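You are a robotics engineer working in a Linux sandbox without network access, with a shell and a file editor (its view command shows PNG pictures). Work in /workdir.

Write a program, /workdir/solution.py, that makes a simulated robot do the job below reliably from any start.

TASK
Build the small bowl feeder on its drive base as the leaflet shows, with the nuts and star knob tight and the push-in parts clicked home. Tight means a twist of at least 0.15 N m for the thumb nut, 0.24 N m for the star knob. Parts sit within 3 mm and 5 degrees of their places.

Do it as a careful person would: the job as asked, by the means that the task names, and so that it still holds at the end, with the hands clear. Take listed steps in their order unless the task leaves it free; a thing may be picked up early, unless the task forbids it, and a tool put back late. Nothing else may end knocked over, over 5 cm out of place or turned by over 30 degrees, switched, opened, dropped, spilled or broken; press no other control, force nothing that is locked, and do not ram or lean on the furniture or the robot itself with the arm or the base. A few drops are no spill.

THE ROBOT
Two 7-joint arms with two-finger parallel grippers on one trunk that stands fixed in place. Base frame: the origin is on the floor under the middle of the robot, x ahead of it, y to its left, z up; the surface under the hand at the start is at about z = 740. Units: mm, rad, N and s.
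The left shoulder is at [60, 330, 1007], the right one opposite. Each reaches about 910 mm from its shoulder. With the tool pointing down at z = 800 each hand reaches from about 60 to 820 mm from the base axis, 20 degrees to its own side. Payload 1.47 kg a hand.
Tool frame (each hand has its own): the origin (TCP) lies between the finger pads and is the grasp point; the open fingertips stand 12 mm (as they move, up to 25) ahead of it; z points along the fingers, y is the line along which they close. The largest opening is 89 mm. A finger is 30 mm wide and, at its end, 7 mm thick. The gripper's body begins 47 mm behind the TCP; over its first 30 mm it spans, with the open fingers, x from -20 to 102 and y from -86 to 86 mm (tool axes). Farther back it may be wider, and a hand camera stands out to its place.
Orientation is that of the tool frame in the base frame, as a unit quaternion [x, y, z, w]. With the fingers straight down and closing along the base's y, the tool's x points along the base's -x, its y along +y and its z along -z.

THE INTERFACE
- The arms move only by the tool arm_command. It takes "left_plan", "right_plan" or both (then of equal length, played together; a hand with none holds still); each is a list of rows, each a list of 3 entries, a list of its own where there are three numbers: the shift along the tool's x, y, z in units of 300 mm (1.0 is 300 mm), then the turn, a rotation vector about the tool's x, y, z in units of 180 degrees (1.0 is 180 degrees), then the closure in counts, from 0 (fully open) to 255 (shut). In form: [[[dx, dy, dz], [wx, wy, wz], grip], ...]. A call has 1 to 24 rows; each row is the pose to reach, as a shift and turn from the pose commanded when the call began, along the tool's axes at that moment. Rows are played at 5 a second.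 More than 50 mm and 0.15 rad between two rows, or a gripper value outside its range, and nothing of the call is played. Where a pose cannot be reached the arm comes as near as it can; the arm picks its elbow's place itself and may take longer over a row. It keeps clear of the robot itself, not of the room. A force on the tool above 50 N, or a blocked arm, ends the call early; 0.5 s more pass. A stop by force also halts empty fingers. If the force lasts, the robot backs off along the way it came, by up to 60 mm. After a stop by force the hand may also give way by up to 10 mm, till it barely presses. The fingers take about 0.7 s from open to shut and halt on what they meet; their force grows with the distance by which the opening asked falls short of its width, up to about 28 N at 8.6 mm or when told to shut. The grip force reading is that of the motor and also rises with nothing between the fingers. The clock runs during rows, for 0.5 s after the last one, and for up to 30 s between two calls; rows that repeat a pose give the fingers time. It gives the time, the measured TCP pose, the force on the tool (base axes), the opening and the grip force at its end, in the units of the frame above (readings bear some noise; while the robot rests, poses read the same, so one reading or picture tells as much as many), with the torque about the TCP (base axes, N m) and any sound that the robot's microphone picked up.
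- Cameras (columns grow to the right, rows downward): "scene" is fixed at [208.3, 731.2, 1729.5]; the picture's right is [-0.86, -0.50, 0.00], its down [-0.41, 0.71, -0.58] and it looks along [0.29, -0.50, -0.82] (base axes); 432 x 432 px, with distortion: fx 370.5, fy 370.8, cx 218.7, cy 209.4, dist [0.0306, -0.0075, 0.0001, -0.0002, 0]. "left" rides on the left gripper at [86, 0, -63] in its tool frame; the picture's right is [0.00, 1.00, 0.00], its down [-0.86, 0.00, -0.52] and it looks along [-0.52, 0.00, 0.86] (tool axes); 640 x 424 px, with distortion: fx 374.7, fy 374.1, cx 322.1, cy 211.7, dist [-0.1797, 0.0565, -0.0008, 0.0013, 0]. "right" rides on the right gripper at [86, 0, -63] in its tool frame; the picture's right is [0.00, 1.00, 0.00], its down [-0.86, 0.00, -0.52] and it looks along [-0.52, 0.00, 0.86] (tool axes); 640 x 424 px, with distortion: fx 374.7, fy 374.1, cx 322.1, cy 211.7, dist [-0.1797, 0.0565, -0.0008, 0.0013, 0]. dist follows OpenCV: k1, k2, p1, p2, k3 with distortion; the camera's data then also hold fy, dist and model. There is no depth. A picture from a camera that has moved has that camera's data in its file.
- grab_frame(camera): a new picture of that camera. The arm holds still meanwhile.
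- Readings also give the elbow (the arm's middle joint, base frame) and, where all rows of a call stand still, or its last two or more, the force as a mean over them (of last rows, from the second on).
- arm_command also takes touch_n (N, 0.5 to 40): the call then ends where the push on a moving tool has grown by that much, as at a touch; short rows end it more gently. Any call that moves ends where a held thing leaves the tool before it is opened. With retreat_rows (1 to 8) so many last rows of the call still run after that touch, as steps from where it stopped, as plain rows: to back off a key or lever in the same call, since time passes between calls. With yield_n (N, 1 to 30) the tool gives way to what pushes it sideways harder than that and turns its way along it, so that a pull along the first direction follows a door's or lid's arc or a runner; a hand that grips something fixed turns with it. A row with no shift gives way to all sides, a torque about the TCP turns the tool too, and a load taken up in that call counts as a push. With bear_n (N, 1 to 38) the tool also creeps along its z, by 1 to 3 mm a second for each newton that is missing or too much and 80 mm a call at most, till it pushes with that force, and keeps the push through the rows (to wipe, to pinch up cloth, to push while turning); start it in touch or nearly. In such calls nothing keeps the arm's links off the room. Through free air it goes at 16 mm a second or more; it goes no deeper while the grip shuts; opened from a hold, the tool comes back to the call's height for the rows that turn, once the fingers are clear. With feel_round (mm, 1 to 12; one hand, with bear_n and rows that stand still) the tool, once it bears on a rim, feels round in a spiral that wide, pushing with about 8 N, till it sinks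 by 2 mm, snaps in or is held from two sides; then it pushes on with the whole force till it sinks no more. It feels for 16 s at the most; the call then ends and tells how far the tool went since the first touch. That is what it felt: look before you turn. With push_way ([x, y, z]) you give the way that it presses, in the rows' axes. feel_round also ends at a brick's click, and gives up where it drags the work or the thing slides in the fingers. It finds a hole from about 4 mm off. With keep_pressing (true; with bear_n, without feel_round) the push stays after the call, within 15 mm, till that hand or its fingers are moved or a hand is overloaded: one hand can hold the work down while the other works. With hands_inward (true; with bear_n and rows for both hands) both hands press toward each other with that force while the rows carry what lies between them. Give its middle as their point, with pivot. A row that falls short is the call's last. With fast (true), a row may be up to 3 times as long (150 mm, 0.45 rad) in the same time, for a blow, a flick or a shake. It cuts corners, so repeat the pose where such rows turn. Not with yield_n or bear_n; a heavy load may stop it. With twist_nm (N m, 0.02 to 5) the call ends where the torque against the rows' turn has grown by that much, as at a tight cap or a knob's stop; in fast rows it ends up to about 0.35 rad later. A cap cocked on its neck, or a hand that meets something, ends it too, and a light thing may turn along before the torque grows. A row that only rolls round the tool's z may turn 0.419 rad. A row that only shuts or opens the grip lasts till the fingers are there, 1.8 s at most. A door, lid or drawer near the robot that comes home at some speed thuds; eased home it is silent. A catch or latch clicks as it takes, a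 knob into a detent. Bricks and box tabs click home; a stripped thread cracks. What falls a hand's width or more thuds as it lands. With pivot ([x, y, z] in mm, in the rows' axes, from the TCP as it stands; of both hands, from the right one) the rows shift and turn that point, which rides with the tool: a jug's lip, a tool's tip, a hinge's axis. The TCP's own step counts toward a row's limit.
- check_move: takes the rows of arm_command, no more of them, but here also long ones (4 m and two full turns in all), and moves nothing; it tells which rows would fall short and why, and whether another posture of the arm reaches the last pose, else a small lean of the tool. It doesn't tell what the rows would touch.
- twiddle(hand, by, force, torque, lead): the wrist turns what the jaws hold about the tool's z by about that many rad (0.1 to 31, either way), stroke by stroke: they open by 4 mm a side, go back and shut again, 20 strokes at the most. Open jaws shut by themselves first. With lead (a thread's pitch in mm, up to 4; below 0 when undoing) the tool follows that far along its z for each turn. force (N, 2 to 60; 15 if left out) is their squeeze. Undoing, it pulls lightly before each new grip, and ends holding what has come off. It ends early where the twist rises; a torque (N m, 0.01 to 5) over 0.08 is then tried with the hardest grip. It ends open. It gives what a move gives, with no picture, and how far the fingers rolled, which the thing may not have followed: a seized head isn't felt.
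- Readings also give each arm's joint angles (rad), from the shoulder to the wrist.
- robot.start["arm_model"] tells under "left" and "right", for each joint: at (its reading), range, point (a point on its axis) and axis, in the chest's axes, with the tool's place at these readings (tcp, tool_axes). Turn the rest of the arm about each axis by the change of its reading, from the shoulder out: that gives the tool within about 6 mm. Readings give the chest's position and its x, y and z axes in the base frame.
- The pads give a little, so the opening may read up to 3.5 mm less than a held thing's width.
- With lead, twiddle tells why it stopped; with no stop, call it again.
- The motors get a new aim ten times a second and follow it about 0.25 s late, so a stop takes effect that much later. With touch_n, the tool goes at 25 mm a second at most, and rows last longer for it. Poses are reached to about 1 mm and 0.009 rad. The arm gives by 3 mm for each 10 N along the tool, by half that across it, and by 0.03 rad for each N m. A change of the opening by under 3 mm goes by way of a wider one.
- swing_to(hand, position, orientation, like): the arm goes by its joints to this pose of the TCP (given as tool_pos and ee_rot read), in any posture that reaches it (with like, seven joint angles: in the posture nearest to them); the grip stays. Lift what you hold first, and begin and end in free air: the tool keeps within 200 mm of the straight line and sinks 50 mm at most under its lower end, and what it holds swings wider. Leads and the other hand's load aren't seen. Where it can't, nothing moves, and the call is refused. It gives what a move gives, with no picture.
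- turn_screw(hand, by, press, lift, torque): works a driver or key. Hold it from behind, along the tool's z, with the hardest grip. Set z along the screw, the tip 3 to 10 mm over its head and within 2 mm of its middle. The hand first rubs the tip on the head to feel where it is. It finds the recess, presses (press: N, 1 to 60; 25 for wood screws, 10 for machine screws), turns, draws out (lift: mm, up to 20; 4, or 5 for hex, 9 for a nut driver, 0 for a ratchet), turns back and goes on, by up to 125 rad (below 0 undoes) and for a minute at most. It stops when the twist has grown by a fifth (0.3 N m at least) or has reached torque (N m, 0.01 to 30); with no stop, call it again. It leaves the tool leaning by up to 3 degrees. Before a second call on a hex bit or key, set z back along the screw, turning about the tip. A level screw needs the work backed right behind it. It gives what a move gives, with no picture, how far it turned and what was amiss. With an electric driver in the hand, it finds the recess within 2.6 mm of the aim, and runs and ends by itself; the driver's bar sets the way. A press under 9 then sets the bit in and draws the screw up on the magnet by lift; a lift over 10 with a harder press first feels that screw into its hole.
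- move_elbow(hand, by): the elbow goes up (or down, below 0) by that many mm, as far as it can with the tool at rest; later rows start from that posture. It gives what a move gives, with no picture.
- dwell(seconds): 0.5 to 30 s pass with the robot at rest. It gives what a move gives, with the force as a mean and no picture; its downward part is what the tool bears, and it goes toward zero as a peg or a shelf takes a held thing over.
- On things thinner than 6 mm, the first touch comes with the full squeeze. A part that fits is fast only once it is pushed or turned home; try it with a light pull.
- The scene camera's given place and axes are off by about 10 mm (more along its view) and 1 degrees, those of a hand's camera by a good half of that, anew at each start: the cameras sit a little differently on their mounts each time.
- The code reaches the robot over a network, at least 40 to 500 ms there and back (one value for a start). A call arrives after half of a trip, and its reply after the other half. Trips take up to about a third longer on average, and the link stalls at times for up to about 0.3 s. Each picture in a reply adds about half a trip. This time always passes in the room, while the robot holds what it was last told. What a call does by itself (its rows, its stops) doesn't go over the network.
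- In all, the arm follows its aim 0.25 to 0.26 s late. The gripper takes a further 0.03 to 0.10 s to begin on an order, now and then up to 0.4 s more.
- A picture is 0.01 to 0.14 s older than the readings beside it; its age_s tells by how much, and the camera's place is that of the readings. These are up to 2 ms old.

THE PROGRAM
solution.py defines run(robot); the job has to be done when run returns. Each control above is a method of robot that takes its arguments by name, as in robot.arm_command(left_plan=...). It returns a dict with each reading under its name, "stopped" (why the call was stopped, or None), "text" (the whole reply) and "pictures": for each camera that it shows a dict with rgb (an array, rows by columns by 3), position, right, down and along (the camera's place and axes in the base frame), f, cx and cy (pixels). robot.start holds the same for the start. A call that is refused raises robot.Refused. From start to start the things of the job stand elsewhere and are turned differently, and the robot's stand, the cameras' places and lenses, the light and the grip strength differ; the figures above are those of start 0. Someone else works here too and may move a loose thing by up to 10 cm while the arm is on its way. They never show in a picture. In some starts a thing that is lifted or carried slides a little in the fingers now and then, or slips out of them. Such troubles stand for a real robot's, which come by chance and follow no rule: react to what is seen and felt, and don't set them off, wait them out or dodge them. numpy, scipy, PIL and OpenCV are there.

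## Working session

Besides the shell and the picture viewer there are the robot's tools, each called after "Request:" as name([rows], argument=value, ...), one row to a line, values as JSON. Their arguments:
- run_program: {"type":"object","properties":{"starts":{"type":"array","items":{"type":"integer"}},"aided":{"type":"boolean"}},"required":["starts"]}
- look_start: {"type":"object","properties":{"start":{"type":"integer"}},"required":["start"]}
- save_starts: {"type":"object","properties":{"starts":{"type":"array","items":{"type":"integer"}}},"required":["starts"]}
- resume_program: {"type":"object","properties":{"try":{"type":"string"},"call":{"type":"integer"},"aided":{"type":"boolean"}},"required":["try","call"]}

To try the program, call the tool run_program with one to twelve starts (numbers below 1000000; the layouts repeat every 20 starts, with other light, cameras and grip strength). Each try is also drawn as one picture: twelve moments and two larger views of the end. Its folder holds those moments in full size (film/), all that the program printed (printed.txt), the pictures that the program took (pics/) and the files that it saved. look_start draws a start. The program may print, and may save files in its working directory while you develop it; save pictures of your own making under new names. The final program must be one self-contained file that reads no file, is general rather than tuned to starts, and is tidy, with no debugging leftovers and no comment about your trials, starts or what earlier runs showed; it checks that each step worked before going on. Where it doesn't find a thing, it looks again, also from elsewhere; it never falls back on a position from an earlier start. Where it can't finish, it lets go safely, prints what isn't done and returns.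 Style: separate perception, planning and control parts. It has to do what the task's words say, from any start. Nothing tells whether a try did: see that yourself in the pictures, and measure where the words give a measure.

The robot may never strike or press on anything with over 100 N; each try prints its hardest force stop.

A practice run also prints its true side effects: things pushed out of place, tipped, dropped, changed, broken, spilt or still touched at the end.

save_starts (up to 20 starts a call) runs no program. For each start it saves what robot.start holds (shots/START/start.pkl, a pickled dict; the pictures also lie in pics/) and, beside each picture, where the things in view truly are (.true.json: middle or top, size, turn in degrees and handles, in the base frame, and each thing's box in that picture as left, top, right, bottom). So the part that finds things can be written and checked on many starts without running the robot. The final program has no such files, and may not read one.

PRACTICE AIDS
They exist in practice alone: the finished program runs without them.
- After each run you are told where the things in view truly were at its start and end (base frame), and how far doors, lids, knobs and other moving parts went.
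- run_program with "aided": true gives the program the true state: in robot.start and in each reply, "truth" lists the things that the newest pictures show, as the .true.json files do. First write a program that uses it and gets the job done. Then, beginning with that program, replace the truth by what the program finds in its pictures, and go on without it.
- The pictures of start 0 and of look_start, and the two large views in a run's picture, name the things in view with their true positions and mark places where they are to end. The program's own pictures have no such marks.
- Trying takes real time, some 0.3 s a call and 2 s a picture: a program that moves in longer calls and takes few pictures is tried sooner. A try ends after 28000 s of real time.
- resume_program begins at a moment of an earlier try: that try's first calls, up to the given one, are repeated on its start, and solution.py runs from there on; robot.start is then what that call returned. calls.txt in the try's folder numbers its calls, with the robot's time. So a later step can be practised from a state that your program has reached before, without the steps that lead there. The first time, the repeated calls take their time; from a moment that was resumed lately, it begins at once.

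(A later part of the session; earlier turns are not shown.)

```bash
        hand, tool = self.from_above(part, upright(*part.pose[:3, 3]) @ symmetries(KNOB) @ grasp.pose, grasp)
        hand.press(shifted(tool, (seat[2, 3] - part.pose[2, 3]) * UP))
        hand.follow([backed_off(hand.tool, grasp.standoff)])
        hand.set_fingers(60)
        self.inspect(step, part, hand)

    def withdraw(self):
        """Lowers whatever a hand still holds till it rests, lets go, and takes both hands away."""
        for hand in self.hands.values():
            with suppress(Trouble):
                if hand.load:
                    hand.feel(shifted(hand.tool, (TABLE_Z - hand.tool[2, 3]) * UP), 3, 4.0)
            with suppress(Trouble):
                if hand.load:
                    hand.load = None
                    hand.set_fingers(hand.opening + SPARE_OPENING)
                self.bench.park(hand)


def run(robot):
    builder = Builder(robot)
    try:
        builder.build()
    except (Trouble, Stuck) as trouble:
        print(f"Stopping: {trouble}.")
    builder.withdraw()
    undone = [step.shape.name for step in builder.undone()]
    print("Not fitted: " + ", ".join(undone) + "." if undone else "The feeder is built.")
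E
python - <<'E'
p='/workdir/src/00_head.py'; s=open(p).read()
s=s.replace('import itertools\n','import itertools\nimport re\nfrom collections import Counter\nfrom contextlib import suppress\n')
open(p,'w').write(s)
p='/workdir/src/70_hand.py'; s=open(p).read()
s=s.replace('''class Link:''','''class Stuck(Exception):
    """The job cannot go on."""


class Link:''')
open(p,'w').write(s)
p='/workdir/src/60_grasps.py'; s=open(p).read()
s=s.replace('''        starts = {holder: [(picks[0], 0.0, 0.0)]} if holder else self.stances(picks, grasp, self.arms)''','''        starts = {holder.arm: [(holder.tool, 0.0, 0.0)]} if holder else self.stances(picks, grasp, self.arms)''')
s=s.replace('Held is an arm with its grasp','Held is a hand with its grasp')
s=s.replace('''        return self.pinch.width + SPARE_OPENING
''','''        return self.pinch.width + SPARE_OPENING if self.pinch.width else 0.0
''')
open(p,'w').write(s)
p='/workdir/src/85_builder.py'; s=open(p).read()
s=s.replace('Pinch(top, "round", -SPARE_OPENING, 0)','Pinch(top, "round", 0, 0)')
open(p,'w').write(s)
E
cat > dev/spy.py <<'E'
# ---- dev only: logging ----
import pickle, json, time, traceback, builtins
np.set_printoptions(precision=2,suppress=True,linewidth=200)
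LOG=open('trace.txt','w'); B=[None]; NP=[0]; META=[]; NC=[0]
def note(*a): builtins.print('%4d %5.0f'%(NC[0],B[0].link.reading['t'] if B[0] else 0),*a,file=LOG,flush=True)
def print(*a):
    note('##',*a)
    if not str(a[0]).endswith(': fitted'): builtins.print('%.0f'%B[0].link.reading['t'],*a)
def wrapm(cls,name,after=None,before=None):
    f=getattr(cls,name) if cls else globals()[name]
    def g(*a,**k):
        if before: before(*a,**k)
        r=f(*a,**k)
        if after: after(r,*a,**k)
        return r
    setattr(cls,name,g) if cls else globals().__setitem__(name,g)
def st(): 
    b=B[0].bench; return dict(table=b.table,things=[(t.shape.name,t.pose.copy(),t.fitted,t.lost) for t in b.things],offs={h.side:h.camera.offset for h in b.hands})
def pz(T): return '%s tilt %.0f yaw %.0f'%((T[:3,3]-[0,0,740]).round(1),np.degrees(np.arccos(T[2,2].clip(-1,1))),np.degrees(yaw_of(T)))
def _call(r,s,c,**a):
    NC[0]+=1
    if r.get('heard') or (r.get('stopped') and 'as much as' not in r['stopped']) or c=='twiddle': note('   call',c,r.get('heard'),(r.get('stopped') or '')[:90],r.get('fingers rolled',''))
    if 'short' in r['text']: note('   TEXT',[l for l in r['text'].split('\n') if 'short' in l])
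wrapm(Link,'call',_call)
def _look(v,h):
    NC[0]+=1; NP[0]+=1; META.append(dict(hand=h.side,tool=h.tool,opening=h.opening,load=h.load and (h.load.shape.name,h.load.pose),call=NC[0],**st())); pickle.dump(META,open('meta.pkl','wb'))
wrapm(Hand,'look',_look)
wrapm(Builder,'__init__',lambda r,s,robot:B.__setitem__(0,s))
wrapm(Bench,'survey',lambda r,s:note('survey',s.table.ravel(),' '.join('%s %.2f%s'%(t.shape.name.split()[-1],t.score,' LOST'*t.lost) for t in s.things),pz(s.base.pose)))
wrapm(Bench,'confirm',lambda r,s,p,h:note('  confirm',p.shape.name,'pic',NP[0],(p.middle-place(inverse(r),p.middle)).round(1),'%.2f'%LAST[0].score))
wrapm(Bench,'relocate',lambda r,s,p:(note('  relocated',p.shape.name,pz(p.pose),'pic',NP[0]),builtins.print('   found',pz(p.pose))),lambda s,p:note('  relocate',p.shape.name,'pic',NP[0]+1,pz(p.pose)))
LAST=[None]; wrapm(None,'refine',lambda r,*a,**k:LAST.__setitem__(0,r))
wrapm(Search,'identify',lambda r,s,shape,spot,standing:standing or note('    identify',shape.name,pz(r.pose),'%.2f'%r.score))
wrapm(None,'refine_held',lambda r,l,v,sag:note('  held pic',NP[0],(r.pose-l.pose)[:3,3].round(1),np.degrees(rotation_vector(r.pose@inverse(l.pose))).round(1),'%.2f'%r.score,int(r.seen)))
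wrapm(None,'refine_seated',lambda r,t,v,o:note('    seated',t.shape.name,'pic',NP[0],(r.middle-t.middle).round(1),'%.2f'%r.score,int(r.seen)))
wrapm(None,'refine_height',lambda r,t,v,o,rises:o and note('    height %.1f (%.1f) %.2f'%(r.pose[2,3]-t.pose[2,3],rises[0],r.score)))
def lean(T): return round(np.degrees(np.arccos(-T[2,2].clip(-1,1)))*np.sign(-T[2,0] or 1))
wrapm(Builder,'pick_up',lambda r,s,p,pl:note('  gripped',s.hands[pl.arm].opening),lambda s,p,pl:note('pick',p.shape.name,pz(p.pose),s.hands[pl.arm].side,'cost %.1f grip %.1f lean %d -> %d'%(pl.cost,pl.grasp.cost,lean(pl.pick),lean(pl.goal)),'to',pz(pl.goal@inverse(pl.grasp.pose))))
GOAL=[None]
def _feel(r,h,goal,force,step):
    if GOAL[0] is not None: note('    feel',force,(h.tool-GOAL[0])[:3,3].round(1),'F',h.read('ft_force'),'w',h.opening,'latched'*h.link.latched)
wrapm(Hand,'feel',_feel)
wrapm(Hand,'insert',lambda *a:GOAL.__setitem__(0,None),lambda h,seat,step:GOAL.__setitem__(0,seat@inverse(h.load.pose)))
wrapm(Hand,'press',lambda *a:GOAL.__setitem__(0,None),lambda h,goal:GOAL.__setitem__(0,goal))
wrapm(Builder,'inspect',lambda r,s,step,p,h:note('  inspect',(inverse(s.bench.base.pose@step.seat)@p.pose)[:3,3].round(1),'angle %.1f'%np.degrees(p.deviation(s.bench.base.pose@step.seat)[1]),'lost'*p.lost,s.progress(step,p),'latched'*s.link.latched))
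wrapm(Builder,'set_down',lambda r,s,step,p,*a:note('  set down',pz(p.pose),'%.2f'%LAST[0].score,'lost'*p.lost))
_run=run
def run(robot):
    t0=time.time()
    try: _run(robot)
    except Exception: note(traceback.format_exc()); builtins.print(traceback.format_exc()[-700:])
    builtins.print('calls',NC[0],'pics',NP[0],'real %.0f cpu %.0f'%(time.time()-t0,time.process_time()))
E
python dev/build.py dev/spy.py && python -m pyflakes solution.py 2>&1 | head
```

```text
1990 lines
python3.13: No module named pyflakes
```

```bash
cd /workdir && ls && wc -l src/* dev/spy.py
```

```text
dev
pics
runs
shots
solution.py
src
start0
v
    81 src/00_head.py
   103 src/10_solids.py
   117 src/20_kit.py
    60 src/22_leaflet.py
    25 src/25_gripper.py
   143 src/30_views.py
   166 src/35_edges.py
   198 src/40_search.py
    79 src/50_kinematics.py
   152 src/55_clearance.py
   188 src/60_grasps.py
   181 src/70_hand.py
   159 src/80_bench.py
   262 src/85_builder.py
    52 dev/spy.py
  1966 total
```

```bash
cd /workdir && cat src/00_head.py src/10_solids.py src/20_kit.py src/22_leaflet.py src/25_gripper.py
```

```text
"""Builds the small bowl feeder on its drive base.

The file has five parts: the shapes of the kit, perception (finding those shapes in
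the hand cameras' pictures), planning (reach and clearance), control (moving, gripping,
fitting, screwing) and the job itself. Lengths are in mm, angles in rad, forces in N,
and poses are 4 x 4 matrices in the robot's base frame.
"""
import itertools
import re
from collections import Counter
from contextlib import suppress
from dataclasses import dataclass, field, replace
from functools import cache, cached_property, partial

import cv2
import numpy as np
from scipy.spatial.transform import Rotation

PI = np.pi
TABLE_Z = 740.0
UP = np.array([0.0, 0.0, 1.0])


def pose(position=(0, 0, 0), turn=(0, 0, 0)):
    """A pose from a position and a rotation vector."""
    result = np.eye(4)
    result[:3, :3] = cv2.Rodrigues(np.asarray(turn, float))[0]
    result[:3, 3] = position
    return result


def poses_of(turns, positions):
    """A stack of poses from rotation matrices and positions."""
    result = np.tile(np.eye(4), (len(positions), 1, 1))
    result[:, :3, :3], result[:, :3, 3] = turns, positions
    return result


def upright(x=0.0, y=0.0, z=0.0, yaw=0.0):
    c, s = np.cos(yaw), np.sin(yaw)
    return np.array([[c, -s, 0, x], [s, c, 0, y], [0, 0, 1, z], [0, 0, 0, 1.0]])


def inverse(frame):
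    result = np.eye(4)
    result[:3, :3] = frame[:3, :3].T
    result[:3, 3] = -frame[:3, 3] @ frame[:3, :3]
    return result


def place(frame, points):
    """Points given in a frame, as seen from outside it."""
    return np.asarray(points, float) @ frame[:3, :3].T + frame[:3, 3]


def shifted(frame, by):
    result = frame.copy()
    result[:3, 3] += by
    return result


def rotation_vector(frame):
    return Rotation.from_matrix(frame[:3, :3]).as_rotvec()


def yaw_of(frame):
    return np.arctan2(frame[1, 0], frame[0, 0])


def wrap(angle, period=2 * PI):
    return (angle + period / 2) % period - period / 2


def unit(vectors):
    return vectors / np.maximum(np.linalg.norm(vectors, axis=-1, keepdims=True), 1e-9)


def distance(a, b):
    return float(np.linalg.norm(a[:3, 3] - b[:3, 3]))


# ======================================================================================
# Shapes
# ======================================================================================

def circle(radius, z, x=0.0, y=0.0, sides=24, start=0.0):
    angle = start + np.arange(sides) * 2 * PI / sides
    return np.c_[x + radius * np.cos(angle), y + radius * np.sin(angle), np.full(sides, z)]


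def oblong(length, width, z, x=0.0, y=0.0):
    return np.array([[1, 1, 0], [-1, 1, 0], [-1, -1, 0], [1, -1, 0]]) * [length / 2, width / 2, 0] + [x, y, z]


class Solid:
    """A convex body between two level outlines, with the rims of any holes in its ends."""
    closed = True

    def __init__(self, foot, head, colour, smooth=False, holes=()):
        self.foot, self.head, self.colour, self.smooth, self.holes = foot, head, colour, smooth, holes
        sides = unit(np.cross(np.roll(foot, -1, 0) - foot, head - foot))
        self.normals = np.vstack([sides, UP, -UP])
        self.offsets = (self.normals * np.vstack([foot, head[:1], foot[:1]])).sum(1)

    def moved(self, frame):
        return Solid(place(frame, self.foot), place(frame, self.head), self.colour, self.smooth,
                     [place(frame, hole) for hole in self.holes])

    def edges(self):
        """Rows of: start, end, and the normals of the two faces where only an outline shows."""
        rows = [np.c_[ring, np.roll(ring, -1, 0), np.zeros((len(ring), 6))]
                for ring in (self.foot, self.head, *self.holes)]
        sides = self.normals[:-2] * self.smooth
        return np.vstack(rows + [np.c_[self.foot, self.head, sides, np.roll(sides, 1, 0)]])

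    def faces(self):
        """For each face: its corners, its outward normal and its colour."""
        sides = np.stack([self.foot, np.roll(self.foot, -1, 0), np.roll(self.head, -1, 0), self.head], 1)
        if not self.closed:
            return [(side, way * normal, self.colour) for side, normal in zip(sides, self.normals) for way in (1, -1)]
        return ([(face, normal, self.colour) for face, normal in zip([*sides, self.head, self.foot], self.normals)]
                + [(hole, UP if hole[0, 2] > self.foot[0, 2] else -UP, "hole") for hole in self.holes])

    def hides(self, points, eye):
        """Whether the body lies between each point and the eye."""
        outside = points @ self.normals.T - self.offsets + 0.25
        growth = (eye - points) @ self.normals.T
        crossing = -outside / np.where(np.abs(growth) < 1e-9, 1e-9, growth)
        enters = np.where(growth < 0, crossing, 0).max(1)
        leaves = np.where(growth >= 0, crossing, 1).min(1)
        return enters < leaves

    def skin(self, spacing):
        """Points spread over the sides and the top."""
        def steps(a, b):
            return int(np.linalg.norm(a - b, axis=-1).max() / spacing) + 2
        rings = np.stack([self.foot, self.head])
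        after = np.roll(rings, -1, 1)
        foot, head = np.hstack(np.linspace(rings, after, steps(rings, after) - 1, endpoint=False))
        inner = np.broadcast_to(head.mean(0), head.shape) if self.closed else head
        points = np.vstack([*np.linspace(foot, head, steps(foot, head)), *np.linspace(head, inner, steps(head, inner))])
        return points[np.unique(np.round(points / (0.7 * spacing)), axis=0, return_index=True)[1]]


class Wall(Solid):
    """The thin side of an open vessel, seen from above."""
    closed = False

    def hides(self, points, eye):
        inner, z = np.hypot(*self.holes[0][0, :2]), self.head[0, 2]
        at_rim = points + (eye - points) * ((z - points[:, 2]) / (eye[2] - points[:, 2]))[:, None]
        return super().hides(points, eye) & (np.hypot(*at_rim[:, :2].T) > inner)


class Lobed(Solid):
    """A body with a wavy outline, which hides what its round core hides."""

    @cached_property
    def core(self):
        (r0, z0), (r1, z1) = ((np.hypot(*ring[:, :2].T).min(), ring[0, 2]) for ring in (self.foot, self.head))
        return drum(r0, z0, z1, self.colour, top=r1)

    def hides(self, points, eye):
        return self.core.hides(points, eye)


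def block(length, width, z0, z1, colour, x=0.0, y=0.0, holes=()):
    return Solid(oblong(length, width, z0, x, y), oblong(length, width, z1, x, y), colour, holes=holes)


def drum(radius, z0, z1, colour, x=0.0, y=0.0, top=None, bore=None, foot_bore=None, sides=24):
    holes = [circle(size, z, x, y, sides) for size, z in ((bore, z1), (foot_bore, z0)) if size]
    return Solid(circle(radius, z0, x, y, sides), circle(top or radius, z1, x, y, sides), colour, True, holes)


def socket(length, width, wall, z0, z1, colour, x=0.0, y=0.0):
    """Four walls round a pocket of the given size."""
    return block(length + 2 * wall, width + 2 * wall, z0, z1, colour, x, y, [oblong(length, width, z1, x, y)])


def thrice(*solids):
    return [solid.moved(upright(yaw=k * 2 * PI / 3)) for k in range(3) for solid in solids]


@dataclass(eq=False)
class Shape:
    """A kind of thing. Its frame has the origin under its axis, on the face that it stands on."""
    name: str
    solids: list
    key: str                # the colour by which it is first noticed
    fold: int = 1           # how many turns about z look the same; 0 for a round thing
    plain: bool = True      # whether its faces have only the colours given

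    def __post_init__(self):
        self.edges = np.vstack([solid.edges() for solid in self.solids])
        self.corners = np.vstack([ring for solid in self.solids for ring in (solid.foot, solid.head)])
        self.radius = np.hypot(*self.corners[:, :2].T).max()
        self.height = self.corners[:, 2].max()
        self.centre = (self.corners.min(0) + self.corners.max(0)) / 2
        self.extent = np.linalg.norm(self.corners - self.centre, axis=1).max()

    @cached_property
    def skin(self):
        return np.vstack([solid.skin(3.0 if self.radius < 100 else 5.0) for solid in self.solids])

    @cached_property
    def faces(self):
        """All faces' corners in one array, where each face begins in it, their normals and colours."""
        rings, normals, colours = zip(*(face for solid in self.solids for face in solid.faces()))
        return np.vstack(rings), np.cumsum([0, *map(len, rings)]), np.array(normals), colours


def lobes(radius, depth, z):
    ring = circle(1.0, z, sides=36)
    ring[:, :2] *= (radius + depth * np.cos(np.arange(36) * PI / 3))[:, None]
    return ring


BASE = Shape("drive base", [
    block(198.3, 293.5, 0, 11.8, "grey", -10.2, -57.4),
    drum(78, 11.8, 37.1, "blue", sides=64), drum(78, 37.1, 40.2, "blue", top=75, sides=64),
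    *thrice(socket(23.05, 35.05, 3.7, 40.2, 52.9, "blue", 52)),
    drum(10.9, 40.2, 112.5, "metal"), drum(10.9, 112.5, 114.5, "metal", top=8.7),
    block(139.4, 55.5, 11.8, 44.6, "cream", 14, -170),
    drum(2.9, 44.6, 58, "metal", -32, -170),
    drum(9.7, 44.6, 57, "dark", 13, -170, bore=6.3),
    socket(22.8, 28.8, 2.75, 44.6, 53.5, "dark", 58, -170),
    socket(14.75, 14.75, 3.75, 11.8, 43.9, "metal", 35, -105),
    *[drum(12.1, 11.8, 31.9, "metal", -91.6, y, bore=9.25) for y in (-85, -155)]], "blue")
RACK = Shape("rack", [block(36, 199, 0, 2, "grey"), block(35.7, 159.8, 2, 26.3, "wood")], "wood", 2)
LEAFLET = Shape("leaflet", [Solid(oblong(195, 420, 0), oblong(3, 420, 257, 51), "cream")], "cream", plain=False)

KNOB = Shape("speed knob", [drum(11.6, 0, 15.8, "yellow", foot_bore=3.7), drum(11.6, 15.8, 17, "yellow", top=10.4)], "yellow", 0)
FUSE = Shape("fuse", [drum(5.5, 0, 13, "metal"), drum(8.2, 13, 27, "red")], "red", 0)
RELAY = Shape("relay", [block(21.4, 27.3, 0, 7, "dark"), block(21.4, 27.3, 7, 35.5, "blue")], "blue", 2)
COIL = Shape("magnet coil", [drum(24, 0, 2.2, "metal", foot_bore=11.8, sides=32), drum(21.8, 2.2, 53.4, "orange", sides=32),
                             drum(24, 53.4, 55.6, "metal", bore=11.8, sides=32)], "orange", 0)
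SPRING = Shape("spring pack", [
    block(33.1, 21.5, 0, 22, "metal"), Solid(oblong(5.8, 19, 22, -6.7), oblong(5.8, 19, 62.5, 6.9), "blue"),
    block(21.7, 21.7, 62.5, 76, "metal", 7.1), drum(2.85, 76, 96.3, "metal", 7.1, sides=12)], "blue")
PLATE = Shape("armature plate", [
    *thrice(block(18, 20.7, 0, 7.9, "red", 37), drum(12.4, 0, 7.9, "red", 52.4, bore=4.05, foot_bore=4.05)),
    drum(30.9, 0, 7.9, "red", sides=32), drum(18.8, 7.9, 31.9, "red"),
    Solid(circle(11.4, 31.9, sides=6, start=0.134), circle(11.4, 39.8, sides=6, start=0.134), "metal"),
    drum(3.9, 39.8, 65.8, "metal", sides=12)], "red", 3)
NUT = Shape("thumb nut", [drum(6.6, 0, 4.4, "brass", foot_bore=3.6), drum(10.7, 4.4, 14.9, "brass", bore=3.6)], "brass", 0)
BOWL = Shape("feeder bowl", [
    drum(70, 0, 6, "green", sides=48),
    Solid(circle(20.9, 6), circle(20.9, 9.8), "grey", True, [circle(12.2, 9.8, sides=6, start=PI / 6)]),
    Wall(circle(79, 0, sides=64), circle(79.3, 45, sides=64), "any", True, [circle(77, 45, sides=64)]),
    block(52, 17.1, 45.4, 47.4, "yellow", 25.9, -75.6), block(52, 2, 47.4, 54, "yellow", 25.9, -83.1)], "green")
CONE = Shape("centre cone", [drum(26, 0, 7.5, "cream", foot_bore=4.6, sides=32),
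                             drum(26, 7.5, 11.7, "cream", top=11.2, bore=4.6, sides=32)], "cream", 0)
STAR = Shape("star knob", [
    drum(8.6, 0, 16.5, "brass", foot_bore=4.5), Lobed(lobes(17.2, 1.3, 16.5), lobes(17.6, 1.35, 26.8), "dark", True),
    Lobed(lobes(17.6, 1.35, 26.8), lobes(14.9, 1.2, 29.7), "dark", True)], "dark", 6)
PILLAR = Shape("rail pillar", [drum(8, 0, 165.8, "grey"), drum(3.85, 165.8, 177.6, "grey", sides=12)], "grey", 0)
RAIL = Shape("feed rail", [
    block(123.7, 37.9, 0, 8.4, "metal", 0, 7.1, [circle(4.75, z, x) for x in (-35, 35) for z in (0, 8.4)]),
    socket(15.2, 12.4, 2.55, 8.4, 16, "metal", 0, -1.4),
    *[block(123.7, 6.8, 8.4, 16.4, "grey", 0, y) for y in (10.55, 22.6)]], "grey")
SENSOR = Shape("rail sensor", [block(14.2, 11.3, 0, 30, "orange", holes=[circle(2.0, 30, sides=12)])], "orange", 2)
POST = Shape("square post", [block(13.4, 13.4, 0, 180, "dark")], "dark", 4)
SWITCH = Shape("level switch", [
    block(27.5, 27.5, 0, 22.5, "green", holes=[oblong(14.75, 14.75, 0)]), block(27.5, 27.5, 22.5, 44, "green"),
    block(50.5, 5.8, 36.2, 39.6, "grey", 39),
    block(2.4, 22.1, 1.2, 37.3, "metal", 65.4)], "green")

IN_RACK = [(POST, upright(0, -60, 4)), (PILLAR, upright(0, 0, 4)), (PILLAR, upright(0, 60, 4))]
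FULL_RACK = Shape("rack", RACK.solids + [solid.moved(at) for shape, at in IN_RACK for solid in shape.solids], "wood")

# The loose parts and their numbers, the most telling first.
LOOSE = {BOWL: 1, PLATE: 1, COIL: 1, SPRING: 3, SWITCH: 1, RELAY: 1, RAIL: 1, CONE: 1, STAR: 1, NUT: 3, KNOB: 1,
         SENSOR: 1, FUSE: 1}


@dataclass(eq=False)
class Thing:
    shape: Shape
    pose: np.ndarray
    score: float = 1.0      # how well the pictures bear it out
    seen: float = 0.0       # how much of its edges they show, in pixels
    fitted: bool = False    # whether it is part of the feeder or the bench
    lost: bool = False      # whether it is no longer at its pose

    @property
    def middle(self):
        return place(self.pose, self.shape.centre)

    @property
    def standing(self):
        """Whether it stands upright on the table or in the rack."""
        return self.pose[2, 2] > 0.9999 and self.pose[2, 3] < TABLE_Z + 5

    def deviation(self, other):
        """How far another pose lies from this one: in mm, and in rad beyond what symmetry hides."""
        turn, fold = self.pose[:3, :3].T @ other[:3, :3], self.shape.fold
        twist = wrap(np.arctan2(turn[1, 0] - turn[0, 1], turn[0, 0] + turn[1, 1]), 2 * PI / fold) if fold else 0.0
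        return distance(self.pose, other), np.hypot(np.arccos(turn[2, 2].clip(-1, 1)), twist)


@dataclass(frozen=True)
class Pinch:
    """A place where a part can be held."""
    point: tuple            # comes to lie between the pads
    axis: str               # the line along which they close: "x", "y", "z", or "round" for any level one
    width: float
    depth: float            # how far the fingertips should reach past the point
    floor: float = -np.inf  # the height in the part below which the fingers may not go


PINCHES = {
    KNOB: [Pinch((0, 0, 11), "round", 23.4, 6)],
    FUSE: [Pinch((0, 0, 21), "round", 16.4, 6)],
    RELAY: [Pinch((0, 0, 25), "y", 27.3, 10), Pinch((0, 0, 25), "x", 21.4, 10)],
    COIL: [Pinch((0, 0, 44), "round", 48, 14), Pinch((0, 0, 32), "round", 48, 10)],
    SPRING: [Pinch((7.1, 0, 69), axis, 21.7, 11) for axis in "yx"],
    PLATE: [Pinch((0, 0, 23), "round", 37.6, 11)],
    NUT: [Pinch((0, 0, 10), "round", 21.4, 5)],
    BOWL: [Pinch((78, 0, 36), "x", 5, 13, floor=22.5)],
    CONE: [Pinch((0, 0, 5), "round", 52, 3.3)],
    STAR: [Pinch((0, 0, 22), "y", 36, 7)],
    PILLAR: [Pinch((0, 0, z), "round", 16, 14) for z in (150, 125)],
    RAIL: [*[Pinch((x, 7.1, 6), "y", 37.9, 4) for x in (0, 35, -35)], Pinch((0, 13, 8.2), "z", 16.4, 6)],
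    SENSOR: [Pinch((0, 0, 22), "y", 11.3, 9), Pinch((0, 0, 22), "x", 14.2, 9)],
    POST: [Pinch((0, 0, z), "y", 13.4, 14) for z in (164, 135)],
    SWITCH: [Pinch((0, 0, 30), "y", 27.5, 12), Pinch((0, 0, 16), "x", 27.5, 8), Pinch((0, 0, 22), "z", 44, 8)],
}


@dataclass(eq=False)
class Step:
    """The fitting of one part."""
    shape: Shape
    seat: np.ndarray        # its place, in the frame of the drive base
    entry: float            # how far above that place it stays if it lands on the rim
    rests_on: tuple = ()    # the steps whose parts give it its place, if not the base
    clicks: bool = False
    pitch: float = 0.0      # of its thread, if it is screwed on
    torque: float = 0.0     # N m, a little over what counts as tight
    passage: float = 0.0    # the height of a stud that it has to pass before it enters


def leaflet_steps():
    """The steps in the order of the leaflet."""
    panel = [Step(KNOB, upright(-32, -170, 46.2), 11.8, clicks=True),
             Step(FUSE, upright(13, -170, 45.2), 11.8, clicks=True),
             Step(RELAY, upright(58, -170, 45.6), 7.9, clicks=True)]
    coil = Step(COIL, upright(0, 0, 40.2), 74.3)
    springs = [Step(SPRING, upright(yaw=k * 2 * PI / 3) @ upright(52, 0, 40.2, -PI / 2), 12.7) for k in range(3)]
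    plate = Step(PLATE, upright(0, 0, 116.2, np.radians(-7.67)), 20.3, tuple(springs))
    nuts = [Step(NUT, spring.seat @ upright(7.1, 0, 83.9), 12.4, (spring,), pitch=1.0, torque=0.2) for spring in springs]
    bowl = Step(BOWL, upright(0, 0, 148.1, -PI / 2), 7.9, (plate,), passage=34)
    cone = Step(CONE, upright(0, 0, 158), 24, (plate,))
    star = Step(STAR, upright(0, 0, 169.8), 12.2, (plate,), pitch=1.25, torque=0.3)
    pillars = [Step(PILLAR, upright(-91.6, y, 12), 19.9, clicks=True) for y in (-85, -155)]
    rail = Step(RAIL, upright(-91.6, -120, 177.8, -PI / 2), 11.8, tuple(pillars))
    sensor = Step(SENSOR, rail.seat @ upright(0, -1.4, 8.4), 7.6, (rail,))
    post = Step(POST, upright(35, -105, 12), 31.9)
    switch = Step(SWITCH, upright(35, -105, 170, PI / 2), 22, (post,))
    return [*panel, coil, *springs, plate, *nuts, bowl, cone, star, *pillars, rail, sensor, post, switch]
FULL_OPENING = 88.8
FINGER_HALF_WIDTH = 15.5
SPARE_OPENING = 10.0        # how much wider than a part the fingers open round it


def fingertip(opening):
    """How far the fingertips stand ahead of the TCP; they swing on links."""
    return np.sqrt(55.0 ** 2 - (opening / 2 - 9.0) ** 2) - 30.3


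def gripper_boxes(opening):
    """The hand as boxes in the tool's frame: x from, to, y from, to, z from, to; mirrored in y."""
    y, z, x = opening / 2, fingertip(opening), FINGER_HALF_WIDTH
    return np.array([
        [-x, x, y, y + 7, z - 11, z], [-x, x, y, y + 13.5, z - 42, z - 11], [-x, x, y - 2, y + 18, z - 55, z - 42],
        [-13, 13, y - 2, y + 30, z - 90, z - 50], [-13, 13, y - 2, y + 51, z - 100, z - 59],
        [-25, 25, -55, 55, -90, -47], [-33, 33, -56, 56, -120, -90], [-42, 42, -56, 56, -290, -120],
        [-56, -28, -25, 25, -122, -85], [70, 114, -20, 20, -105, -58], [30, 90, -8, 8, -135, -90]])


def finger_shape(opening):
    """The two fingers, in the tool's frame."""
    return Shape("fingers", [block(x1 - x0, y1 - y0, z0, z1, "dark", (x0 + x1) / 2, side * (y0 + y1) / 2)
                             for x0, x1, y0, y1, z0, z1 in gripper_boxes(opening)[:3] + [-1, 1, 0, 3, 0, 1]
                             for side in (-1, 1)], "dark", plain=False)
```

```bash
cd /workdir && cat src/30_views.py src/35_edges.py
```

```text
# ======================================================================================
# Perception
# ======================================================================================

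MOUNT = np.array([[0, -0.8554, -0.518, 86.1], [1, 0, 0, 0], [0, -0.518, 0.8554, -62.8], [0, 0, 0, 1.0]])

# Hue (degrees), saturation and brightness (0 to 1), each from and to.
COLOURS = {
    "table": (151, 194, 0.13, 0.58, 0.08, 2),
    "yellow": (37, 70, 0.29, 2, 0.12, 2),
    "brass": (34, 75, 0.13, 2, 0.06, 2),
    "orange": (13, 36, 0.45, 2, 0.08, 2),
    "red": (-20, 13, 0.30, 2, 0.10, 2),
    "blue": (200, 236, 0.34, 2, 0.06, 2),
    "green": (112, 151, 0.27, 2, 0.06, 2),
    "cream": (25, 100, -1, 0.29, 0.36, 2),
    "wood": (27, 48, 0.17, 0.60, 0.14, 2),
    "dark": (-99, 399, -1, 0.30, -1, 0.42),
    "grey": (-99, 399, -1, 0.16, 0.18, 2),
    "metal": (-99, 399, -1, 0.25, -1, 2),
}
INKS = [*COLOURS, "hole", "any"]


def classify(rgb):
    """How well each pixel fits each of the colours, from 0 to 1."""
    def band(values, low, high, softness):
        return np.clip(np.minimum(values - low, high - values) / softness + 0.5, 0, 1)

    hue, saturation, brightness = cv2.split(cv2.cvtColor(rgb / 255, cv2.COLOR_RGB2HSV))
    hue, pale = np.where(hue > 300, hue - 360, hue), band(saturation, -1, 0.04, 0.04)
    fits = np.array([np.maximum(band(hue, h0, h1, 6), pale) * band(saturation, s0, s1, 0.06) * band(brightness, b0, b1, 0.08)
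                     for h0, h1, s0, s1, b0, b1 in COLOURS.values()])
    fits[1:] *= 1 - fits[0]
    return fits


class Camera:
    """A hand's camera: how it really sits on its mount, and how its data differ from the arm's readings."""

    def __init__(self):
        self.offset, self.bias, self.count = np.eye(4), np.zeros(6), 0

    def compare(self, given, tool):
        expected = tool @ MOUNT
        difference = np.r_[expected[:3, 3] - given[:3, 3], rotation_vector(expected @ inverse(given))]
        self.count += 1
        self.bias += (difference - self.bias) / self.count

    def unbiased(self, given):
        result = pose(turn=self.bias[3:]) @ given
        result[:3, 3] = given[:3, 3] + self.bias[:3]
        return result


class View:
    """A picture from a hand's camera, taken with the tool at rest at a pose."""

    def __init__(self, picture, camera, tool, opening):
        axes = np.transpose([picture["right"], picture["down"], picture["along"]])
        self.camera, self.given = camera, pose(picture["position"], Rotation.from_matrix(axes).as_rotvec())
        camera.compare(self.given, tool)
        self.fingers = Thing(finger_shape(opening), tool)
        self.focal = np.array([picture["f"], picture.get("fy", picture["f"])])
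        self.centre = np.array([picture["cx"], picture["cy"]])
        self.distortion = picture.get("dist", [0.0] * 5)
        self.rgb = cv2.GaussianBlur(np.asarray(picture["rgb"], np.float32), (0, 0), 0.6)
        self.size = np.array(self.rgb.shape[1::-1])

    @property
    def frame(self):
        return self.camera.unbiased(self.given) @ self.camera.offset

    @property
    def tool(self):
        return self.camera.unbiased(self.given) @ inverse(MOUNT)

    @property
    def eye(self):
        return self.frame[:3, 3]

    def project(self, points):
        local = place(inverse(self.frame), points)
        x, y = np.moveaxis(local[..., :2] / np.maximum(local[..., 2:], 1.0), -1, 0)
        k1, k2, p1, p2, k3 = self.distortion
        r2 = x * x + y * y
        scale = 1 + r2 * (k1 + r2 * (k2 + r2 * k3)) + 2 * (p1 * y + p2 * x)
        return np.stack([x * scale + p2 * r2, y * scale + p1 * r2], -1) * self.focal + self.centre

    def inside(self, pixels, margin=0.0):
        return ((pixels > margin) & (pixels < self.size - 1 - margin)).all(-1)


class Sketch:
    """A picture's colours, freed of distortion, beside a drawing of what is known to be in it."""
    FOCAL, MIDDLE = 340.0, np.array([360, 232])
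    RAYS = np.dstack([*np.meshgrid((np.arange(720) - 360) / FOCAL, (np.arange(464) - 232) / FOCAL), np.ones((464, 720))])

    def __init__(self, view, table, known):
        self.eye, self.into = view.eye, inverse(view.frame)
        rays = self.RAYS @ self.into[:3, :3]
        pixels = view.project(self.eye + 100 * rays).astype(np.float32)
        self.fits = np.uint8(255 * classify(cv2.remap(view.rgb, pixels, None, cv2.INTER_LINEAR)))
        self.depth = (self.eye[2] - TABLE_Z) / np.maximum(-rays[..., 2], 1e-3)
        ground = self.eye[:2] + rays[..., :2] * self.depth[..., None]
        on_table = ((ground > table[0] + 6) & (ground < table[1] - 6)).all(-1)
        self.novelty = np.float32(on_table * (1 - self.fits[0] / 255))
        self.depth[~view.inside(pixels)] = 0
        self.depth[[0, -1]] = self.depth[:, [0, -1]] = 0
        for thing in [view.fingers, *known]:
            self.draw(thing)

    def draw(self, thing):
        """Enters a thing's depth, and how far the picture's colours differ from its own."""
        corners, starts, normals, colours = thing.shape.faces
        frame = self.into @ thing.pose
        corners, normals = place(frame, corners), normals @ frame[:3, :3].T
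        offsets = (normals * corners[starts[:-1]]).sum(1)
        pixels = (corners[:, :2] / corners[:, 2:].clip(5) * self.FOCAL + self.MIDDLE).clip(-9999, 9999)
        lows = np.minimum.reduceat(pixels, starts[:-1]).clip(0, 2 * self.MIDDLE).astype(int)
        highs = (np.maximum.reduceat(pixels, starts[:-1]) + 2).clip(0, 2 * self.MIDDLE).astype(int)
        for k in np.flatnonzero((offsets < -1) & (highs > lows).all(1)):
            window, ink = np.s_[lows[k, 1]:highs[k, 1], lows[k, 0]:highs[k, 0]], INKS.index(colours[k])
            outline = np.int32(16 * (pixels[starts[k]:starts[k + 1]] - lows[k]))
            depth = offsets[k] / np.minimum(self.RAYS[window] @ normals[k], -1e-3)
            front = (cv2.fillPoly(np.zeros(depth.shape, np.uint8), [outline], 1, shift=4) > 0) & (depth < self.depth[window] + 0.1)
            self.depth[window][front] = depth[front]
            differs = 1 - self.fits[ink][window][front] / 255 if ink < len(COLOURS) else 0.4
            self.novelty[window][front] = differs * thing.shape.plain

    def cells(self, local):
        """The pixel of each point, given in the camera's frame, and whether nothing known hides it."""
        x, y, z = np.moveaxis(local, -1, 0)
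        scale = self.FOCAL / z.clip(5)
        column, row = ((along * scale + (middle + 0.5)).clip(0, 2 * middle - 1).astype(np.int32)
                       for along, middle in zip((x, y), self.MIDDLE.tolist()))
        cells = row * self.depth.shape[1] + column
        return cells, (z > 20) & (z < self.depth.take(cells) + 3)

    def evidence(self, cells, inks, firmness):
        """Above 0 where a colour shows that nothing known explains, below 0 where it does not show."""
        fit = self.fits.take(inks * self.depth.size + cells) / np.float32(255)
        return fit * self.novelty.take(cells) - (1 - fit) * firmness
def hidden(points, eye, thing):
    """Which of the points a thing hides from the eye."""
    sight, middle = unit(points - eye), thing.middle - eye
    near = np.linalg.norm(np.cross(sight, middle), axis=1) < thing.shape.extent + 1
    result = np.zeros(len(points), bool)
    if near.any():
        into = inverse(thing.pose)
        points, eye = place(into, points[near]), place(into, eye)
        result[near] = np.any([solid.hides(points, eye) for solid in thing.shape.solids], 0)
    return result


def edge_points(thing, view, others):
    """Points a few pixels apart on the visible edges of a thing, and the edges' directions."""
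    edges = thing.shape.edges
    sight = place(inverse(thing.pose), view.eye) - edges[:, :3]
    edges = edges[(edges[:, 6:9] * sight).sum(1) * (edges[:, 9:] * sight).sum(1) <= 0]
    starts, ends = place(thing.pose, edges[:, :3]), place(thing.pose, edges[:, 3:6])
    lengths = np.linalg.norm(view.project(starts) - view.project(ends), axis=1)
    counts = np.clip(np.round(lengths / 3), 1, 60).astype(int)
    which = np.repeat(np.arange(len(edges)), counts)
    part = (np.arange(len(which)) + 0.5 - (np.cumsum(counts) - counts)[which]) / counts[which]
    points = starts[which] + part[:, None] * (ends - starts)[which]
    keep = view.inside(view.project(points), 6)
    for cover in [thing, view.fingers, *others]:
        keep[keep] = ~hidden(points[keep], view.eye, cover)
    return points[keep], unit(ends - starts)[which[keep]], np.minimum(lengths / counts / 3, 1)[which[keep]]


def contrast_across(view, pixels, across, steps):
    """The picture's contrast across each expected edge, at so many pixels from it."""
    lines, along = pixels[:, None] + steps[:, None] * across[:, None], across[:, ::-1] * [1, -1]
    change = sum(side * cv2.remap(view.rgb, (lines + (0.5 * side * across + k * along)[:, None]).astype(np.float32),
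                                  None, cv2.INTER_CUBIC, borderMode=cv2.BORDER_REPLICATE)
                 for side in (-1, 1) for k in (-1, 0, 1))
    return np.linalg.norm(change, axis=2) / 3


def common_shift(view, pixels, across, lengths, reach):
    """The shift in the picture that puts most of the expected edges on real ones."""
    contrast = contrast_across(view, pixels, across, np.arange(-3 * reach, 3 * reach + 1) / 2)
    shifts = np.mgrid[-reach:reach + 1, -reach:reach + 1].reshape(2, -1).T
    hits = np.take_along_axis(contrast / (contrast + 25), np.round(2 * across @ shifts.T + 3 * reach).astype(int), 1)
    return shifts[(lengths @ hits * (1 - 0.05 * (shifts ** 2).sum(1) / reach ** 2)).argmax()]


def seek_edges(view, pixels, across, doubt):
    """How far off the picture's edges lie, across the expected ones, and how clear they are."""
    steps = np.arange(-1, 1.001, 1 / 12) * (max(2.0, 2.2 * doubt) + 0.5)
    contrast = contrast_across(view, pixels, across, steps)
    before, peak, after = contrast[:, :-2], contrast[:, 1:-1], contrast[:, 2:]
    merit = ((peak >= before) & (peak > after)) * peak / (peak + 30) * np.exp(-0.5 * (steps[1:-1] / doubt) ** 2)
    best = np.arange(len(pixels)), merit.argmax(1)
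    fine = np.clip(0.5 * (before - after)[best] / np.minimum((before - 2 * peak + after)[best], -1e-6), -1, 1)
    clarity = np.where(merit[best] > 0, peak[best] ** 2 / (peak[best] ** 2 + 15.0 ** 2), 0)
    return steps[1:-1][best[1]] + fine * (steps[1] - steps[0]), clarity


@dataclass
class EdgeMatch:
    """A thing's edges as measured in one picture."""
    view: View
    points: np.ndarray
    slopes: np.ndarray      # pixels across the edge for each mm that its point moves
    misses: np.ndarray
    clarity: np.ndarray
    lengths: np.ndarray     # the share of edge that each point stands for

    def influence(self, frame):
        """How the edges shift with a shift along, and a turn about, the axes of a frame."""
        return np.c_[self.slopes @ frame[:3, :3], np.cross(self.points - frame[:3, 3], self.slopes) @ frame[:3, :3]]


def match_edges(thing, views, others, doubt):
    """With a doubt of over 3 pixels, the edges are first sought all together."""
    matches = []
    for view in views:
        points, directions, lengths = edge_points(thing, view, others)
        if len(points) >= 8:
            pixels = view.project(points)
            across = unit(view.project(points + 0.1 * directions) - pixels)[:, ::-1] * [-1, 1]
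            slopes = ((view.project(points + 0.1 * np.eye(3)[:, None]) - pixels) * across).sum(2).T / 0.1
            shift = common_shift(view, pixels, across, lengths, doubt) if doubt > 3 else np.zeros(2)
            misses, clarity = seek_edges(view, pixels + shift, across, min(doubt, 2.5))
            matches.append(EdgeMatch(view, points, slopes, misses + across @ shift, clarity, lengths))
    return matches


def robust_step(influence, matches, doubt, leeway, so_far):
    """The change that best explains the edges' misses, held back by each value's leeway."""
    misses = np.concatenate([match.misses for match in matches])
    trust = np.concatenate([match.clarity * match.lengths for match in matches])
    stiffness, step = 1 / np.maximum(leeway, 1e-6) ** 2, np.zeros(len(leeway))
    for tolerance in np.geomspace(2 * doubt, 0.8 * min(doubt, 2.5), 6):
        weighted = influence.T * trust / (1 + ((misses - influence @ step) / tolerance) ** 2) ** 2
        step = np.linalg.solve(weighted @ influence + np.diag(stiffness), weighted @ misses - stiffness * so_far)
    return step


ON_TABLE = np.array([20, 20, 0, 0, 0, 0.3])
FREE = np.array([5, 5, 5, 0.2, 0.2, 0.2])
MOUNT_LEEWAY = np.array([4, 4, 7, 0.012, 0.012, 0.012])


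def refine(thing, views, others, leeway=ON_TABLE, pivot=None, doubts=(5, 2, 1.5, 1, 1)):
    """Moves a thing till its edges lie on those of the pictures.

    The leeway tells how far it may shift along and turn about the pivot's axes, or else its own.
    The score is the share of its visible edges that the pictures show."""
    if pivot is None:
        pivot, leeway = thing.pose @ pose(thing.shape.centre), leeway * [1, 1, 1, 1, 1, thing.shape.fold > 0]
    thing, so_far = replace(thing, score=0.0, seen=0.0), np.zeros(6)
    for doubt in doubts:
        matches = match_edges(thing, views, others, doubt)
        if not matches:
            return thing
        step = robust_step(np.vstack([match.influence(pivot) for match in matches]), matches, doubt, leeway, so_far)
        so_far += step
        thing.pose = pivot @ pose(step[:3], step[3:]) @ inverse(pivot) @ thing.pose
        pivot = shifted(pivot, pivot[:3, :3] @ step[:3])
    lengths = np.concatenate([match.lengths for match in matches])
    hits = np.concatenate([match.clarity * np.exp(-(match.misses / 1.2) ** 2) for match in matches])
    thing.score, thing.seen = lengths @ hits / lengths.sum(), 3 * lengths.sum()
    return thing


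def refine_height(thing, view, others, rises):
    """Fits a thing that can only have moved up or down, trying from several heights; the first is the likeliest."""
    tries = [refine(replace(thing, pose=shifted(thing.pose, rise * UP)), [view], others, 3 * np.eye(6)[2], pose(thing.middle))
             for rise in rises]
    return max(tries, key=lambda fit: fit.score - 0.002 * abs(fit.pose[2, 3] - thing.pose[2, 3] - rises[0]))


def refine_seated(thing, view, others):
    """Fits a part that rests in its seat, where it has a little play; a tall one may lean there."""
    lean = 0.02 * (thing.shape.height > 80)
    return refine(thing, [view], others, np.array([1, 1, 0, lean, lean, 0.1 * (thing.shape.fold > 0)]), thing.pose)


def refine_held(load, view, sagging):
    """Fits a part in the fingers, which may have slid down, or turned if it is held far from its middle."""
    held = refine_height(replace(load, pose=view.tool @ load.pose), view, [], (0, -5, -11, -18, -26))
    if sagging:
        held = refine(held, [view], [], np.array([2, 1, 3, 0.05, 0.15, 0.05]), view.tool, (12, 8, 5, 3, 2, 1.5, 1, 1))
    return replace(held, pose=inverse(view.tool) @ held.pose)


def calibrate(things, views, others, doubts):
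    """Corrects the places of things on the table together with how the cameras sit on their mounts."""
    cameras = list(dict.fromkeys(view.camera for view in views))
    leeway = np.r_[np.tile(MOUNT_LEEWAY, len(cameras)), np.tile(ON_TABLE, len(things))]
    for doubt in doubts:
        matches, rows = [], []
        for k, thing in enumerate(things, len(cameras)):
            for match in match_edges(thing, views, [other for other in things + others if other is not thing], doubt):
                row = np.zeros((len(match.misses), len(leeway) // 6, 6))
                row[:, cameras.index(match.view.camera)] = -match.influence(match.view.frame)
                row[:, k] = match.influence(thing.pose)
                matches.append(match)
                rows.append(row.reshape(len(row), -1))
        so_far = np.r_[np.ravel([[c.offset[:3, 3], rotation_vector(c.offset)] for c in cameras]), np.zeros(6 * len(things))]
        steps = robust_step(np.vstack(rows), matches, doubt, leeway, so_far).reshape(-1, 2, 3)
        for camera, step in zip(cameras, steps):
            camera.offset = camera.offset @ pose(*step)
        for thing, step in zip(things, steps[len(cameras):]):
            thing.pose = thing.pose @ pose(*step)
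```

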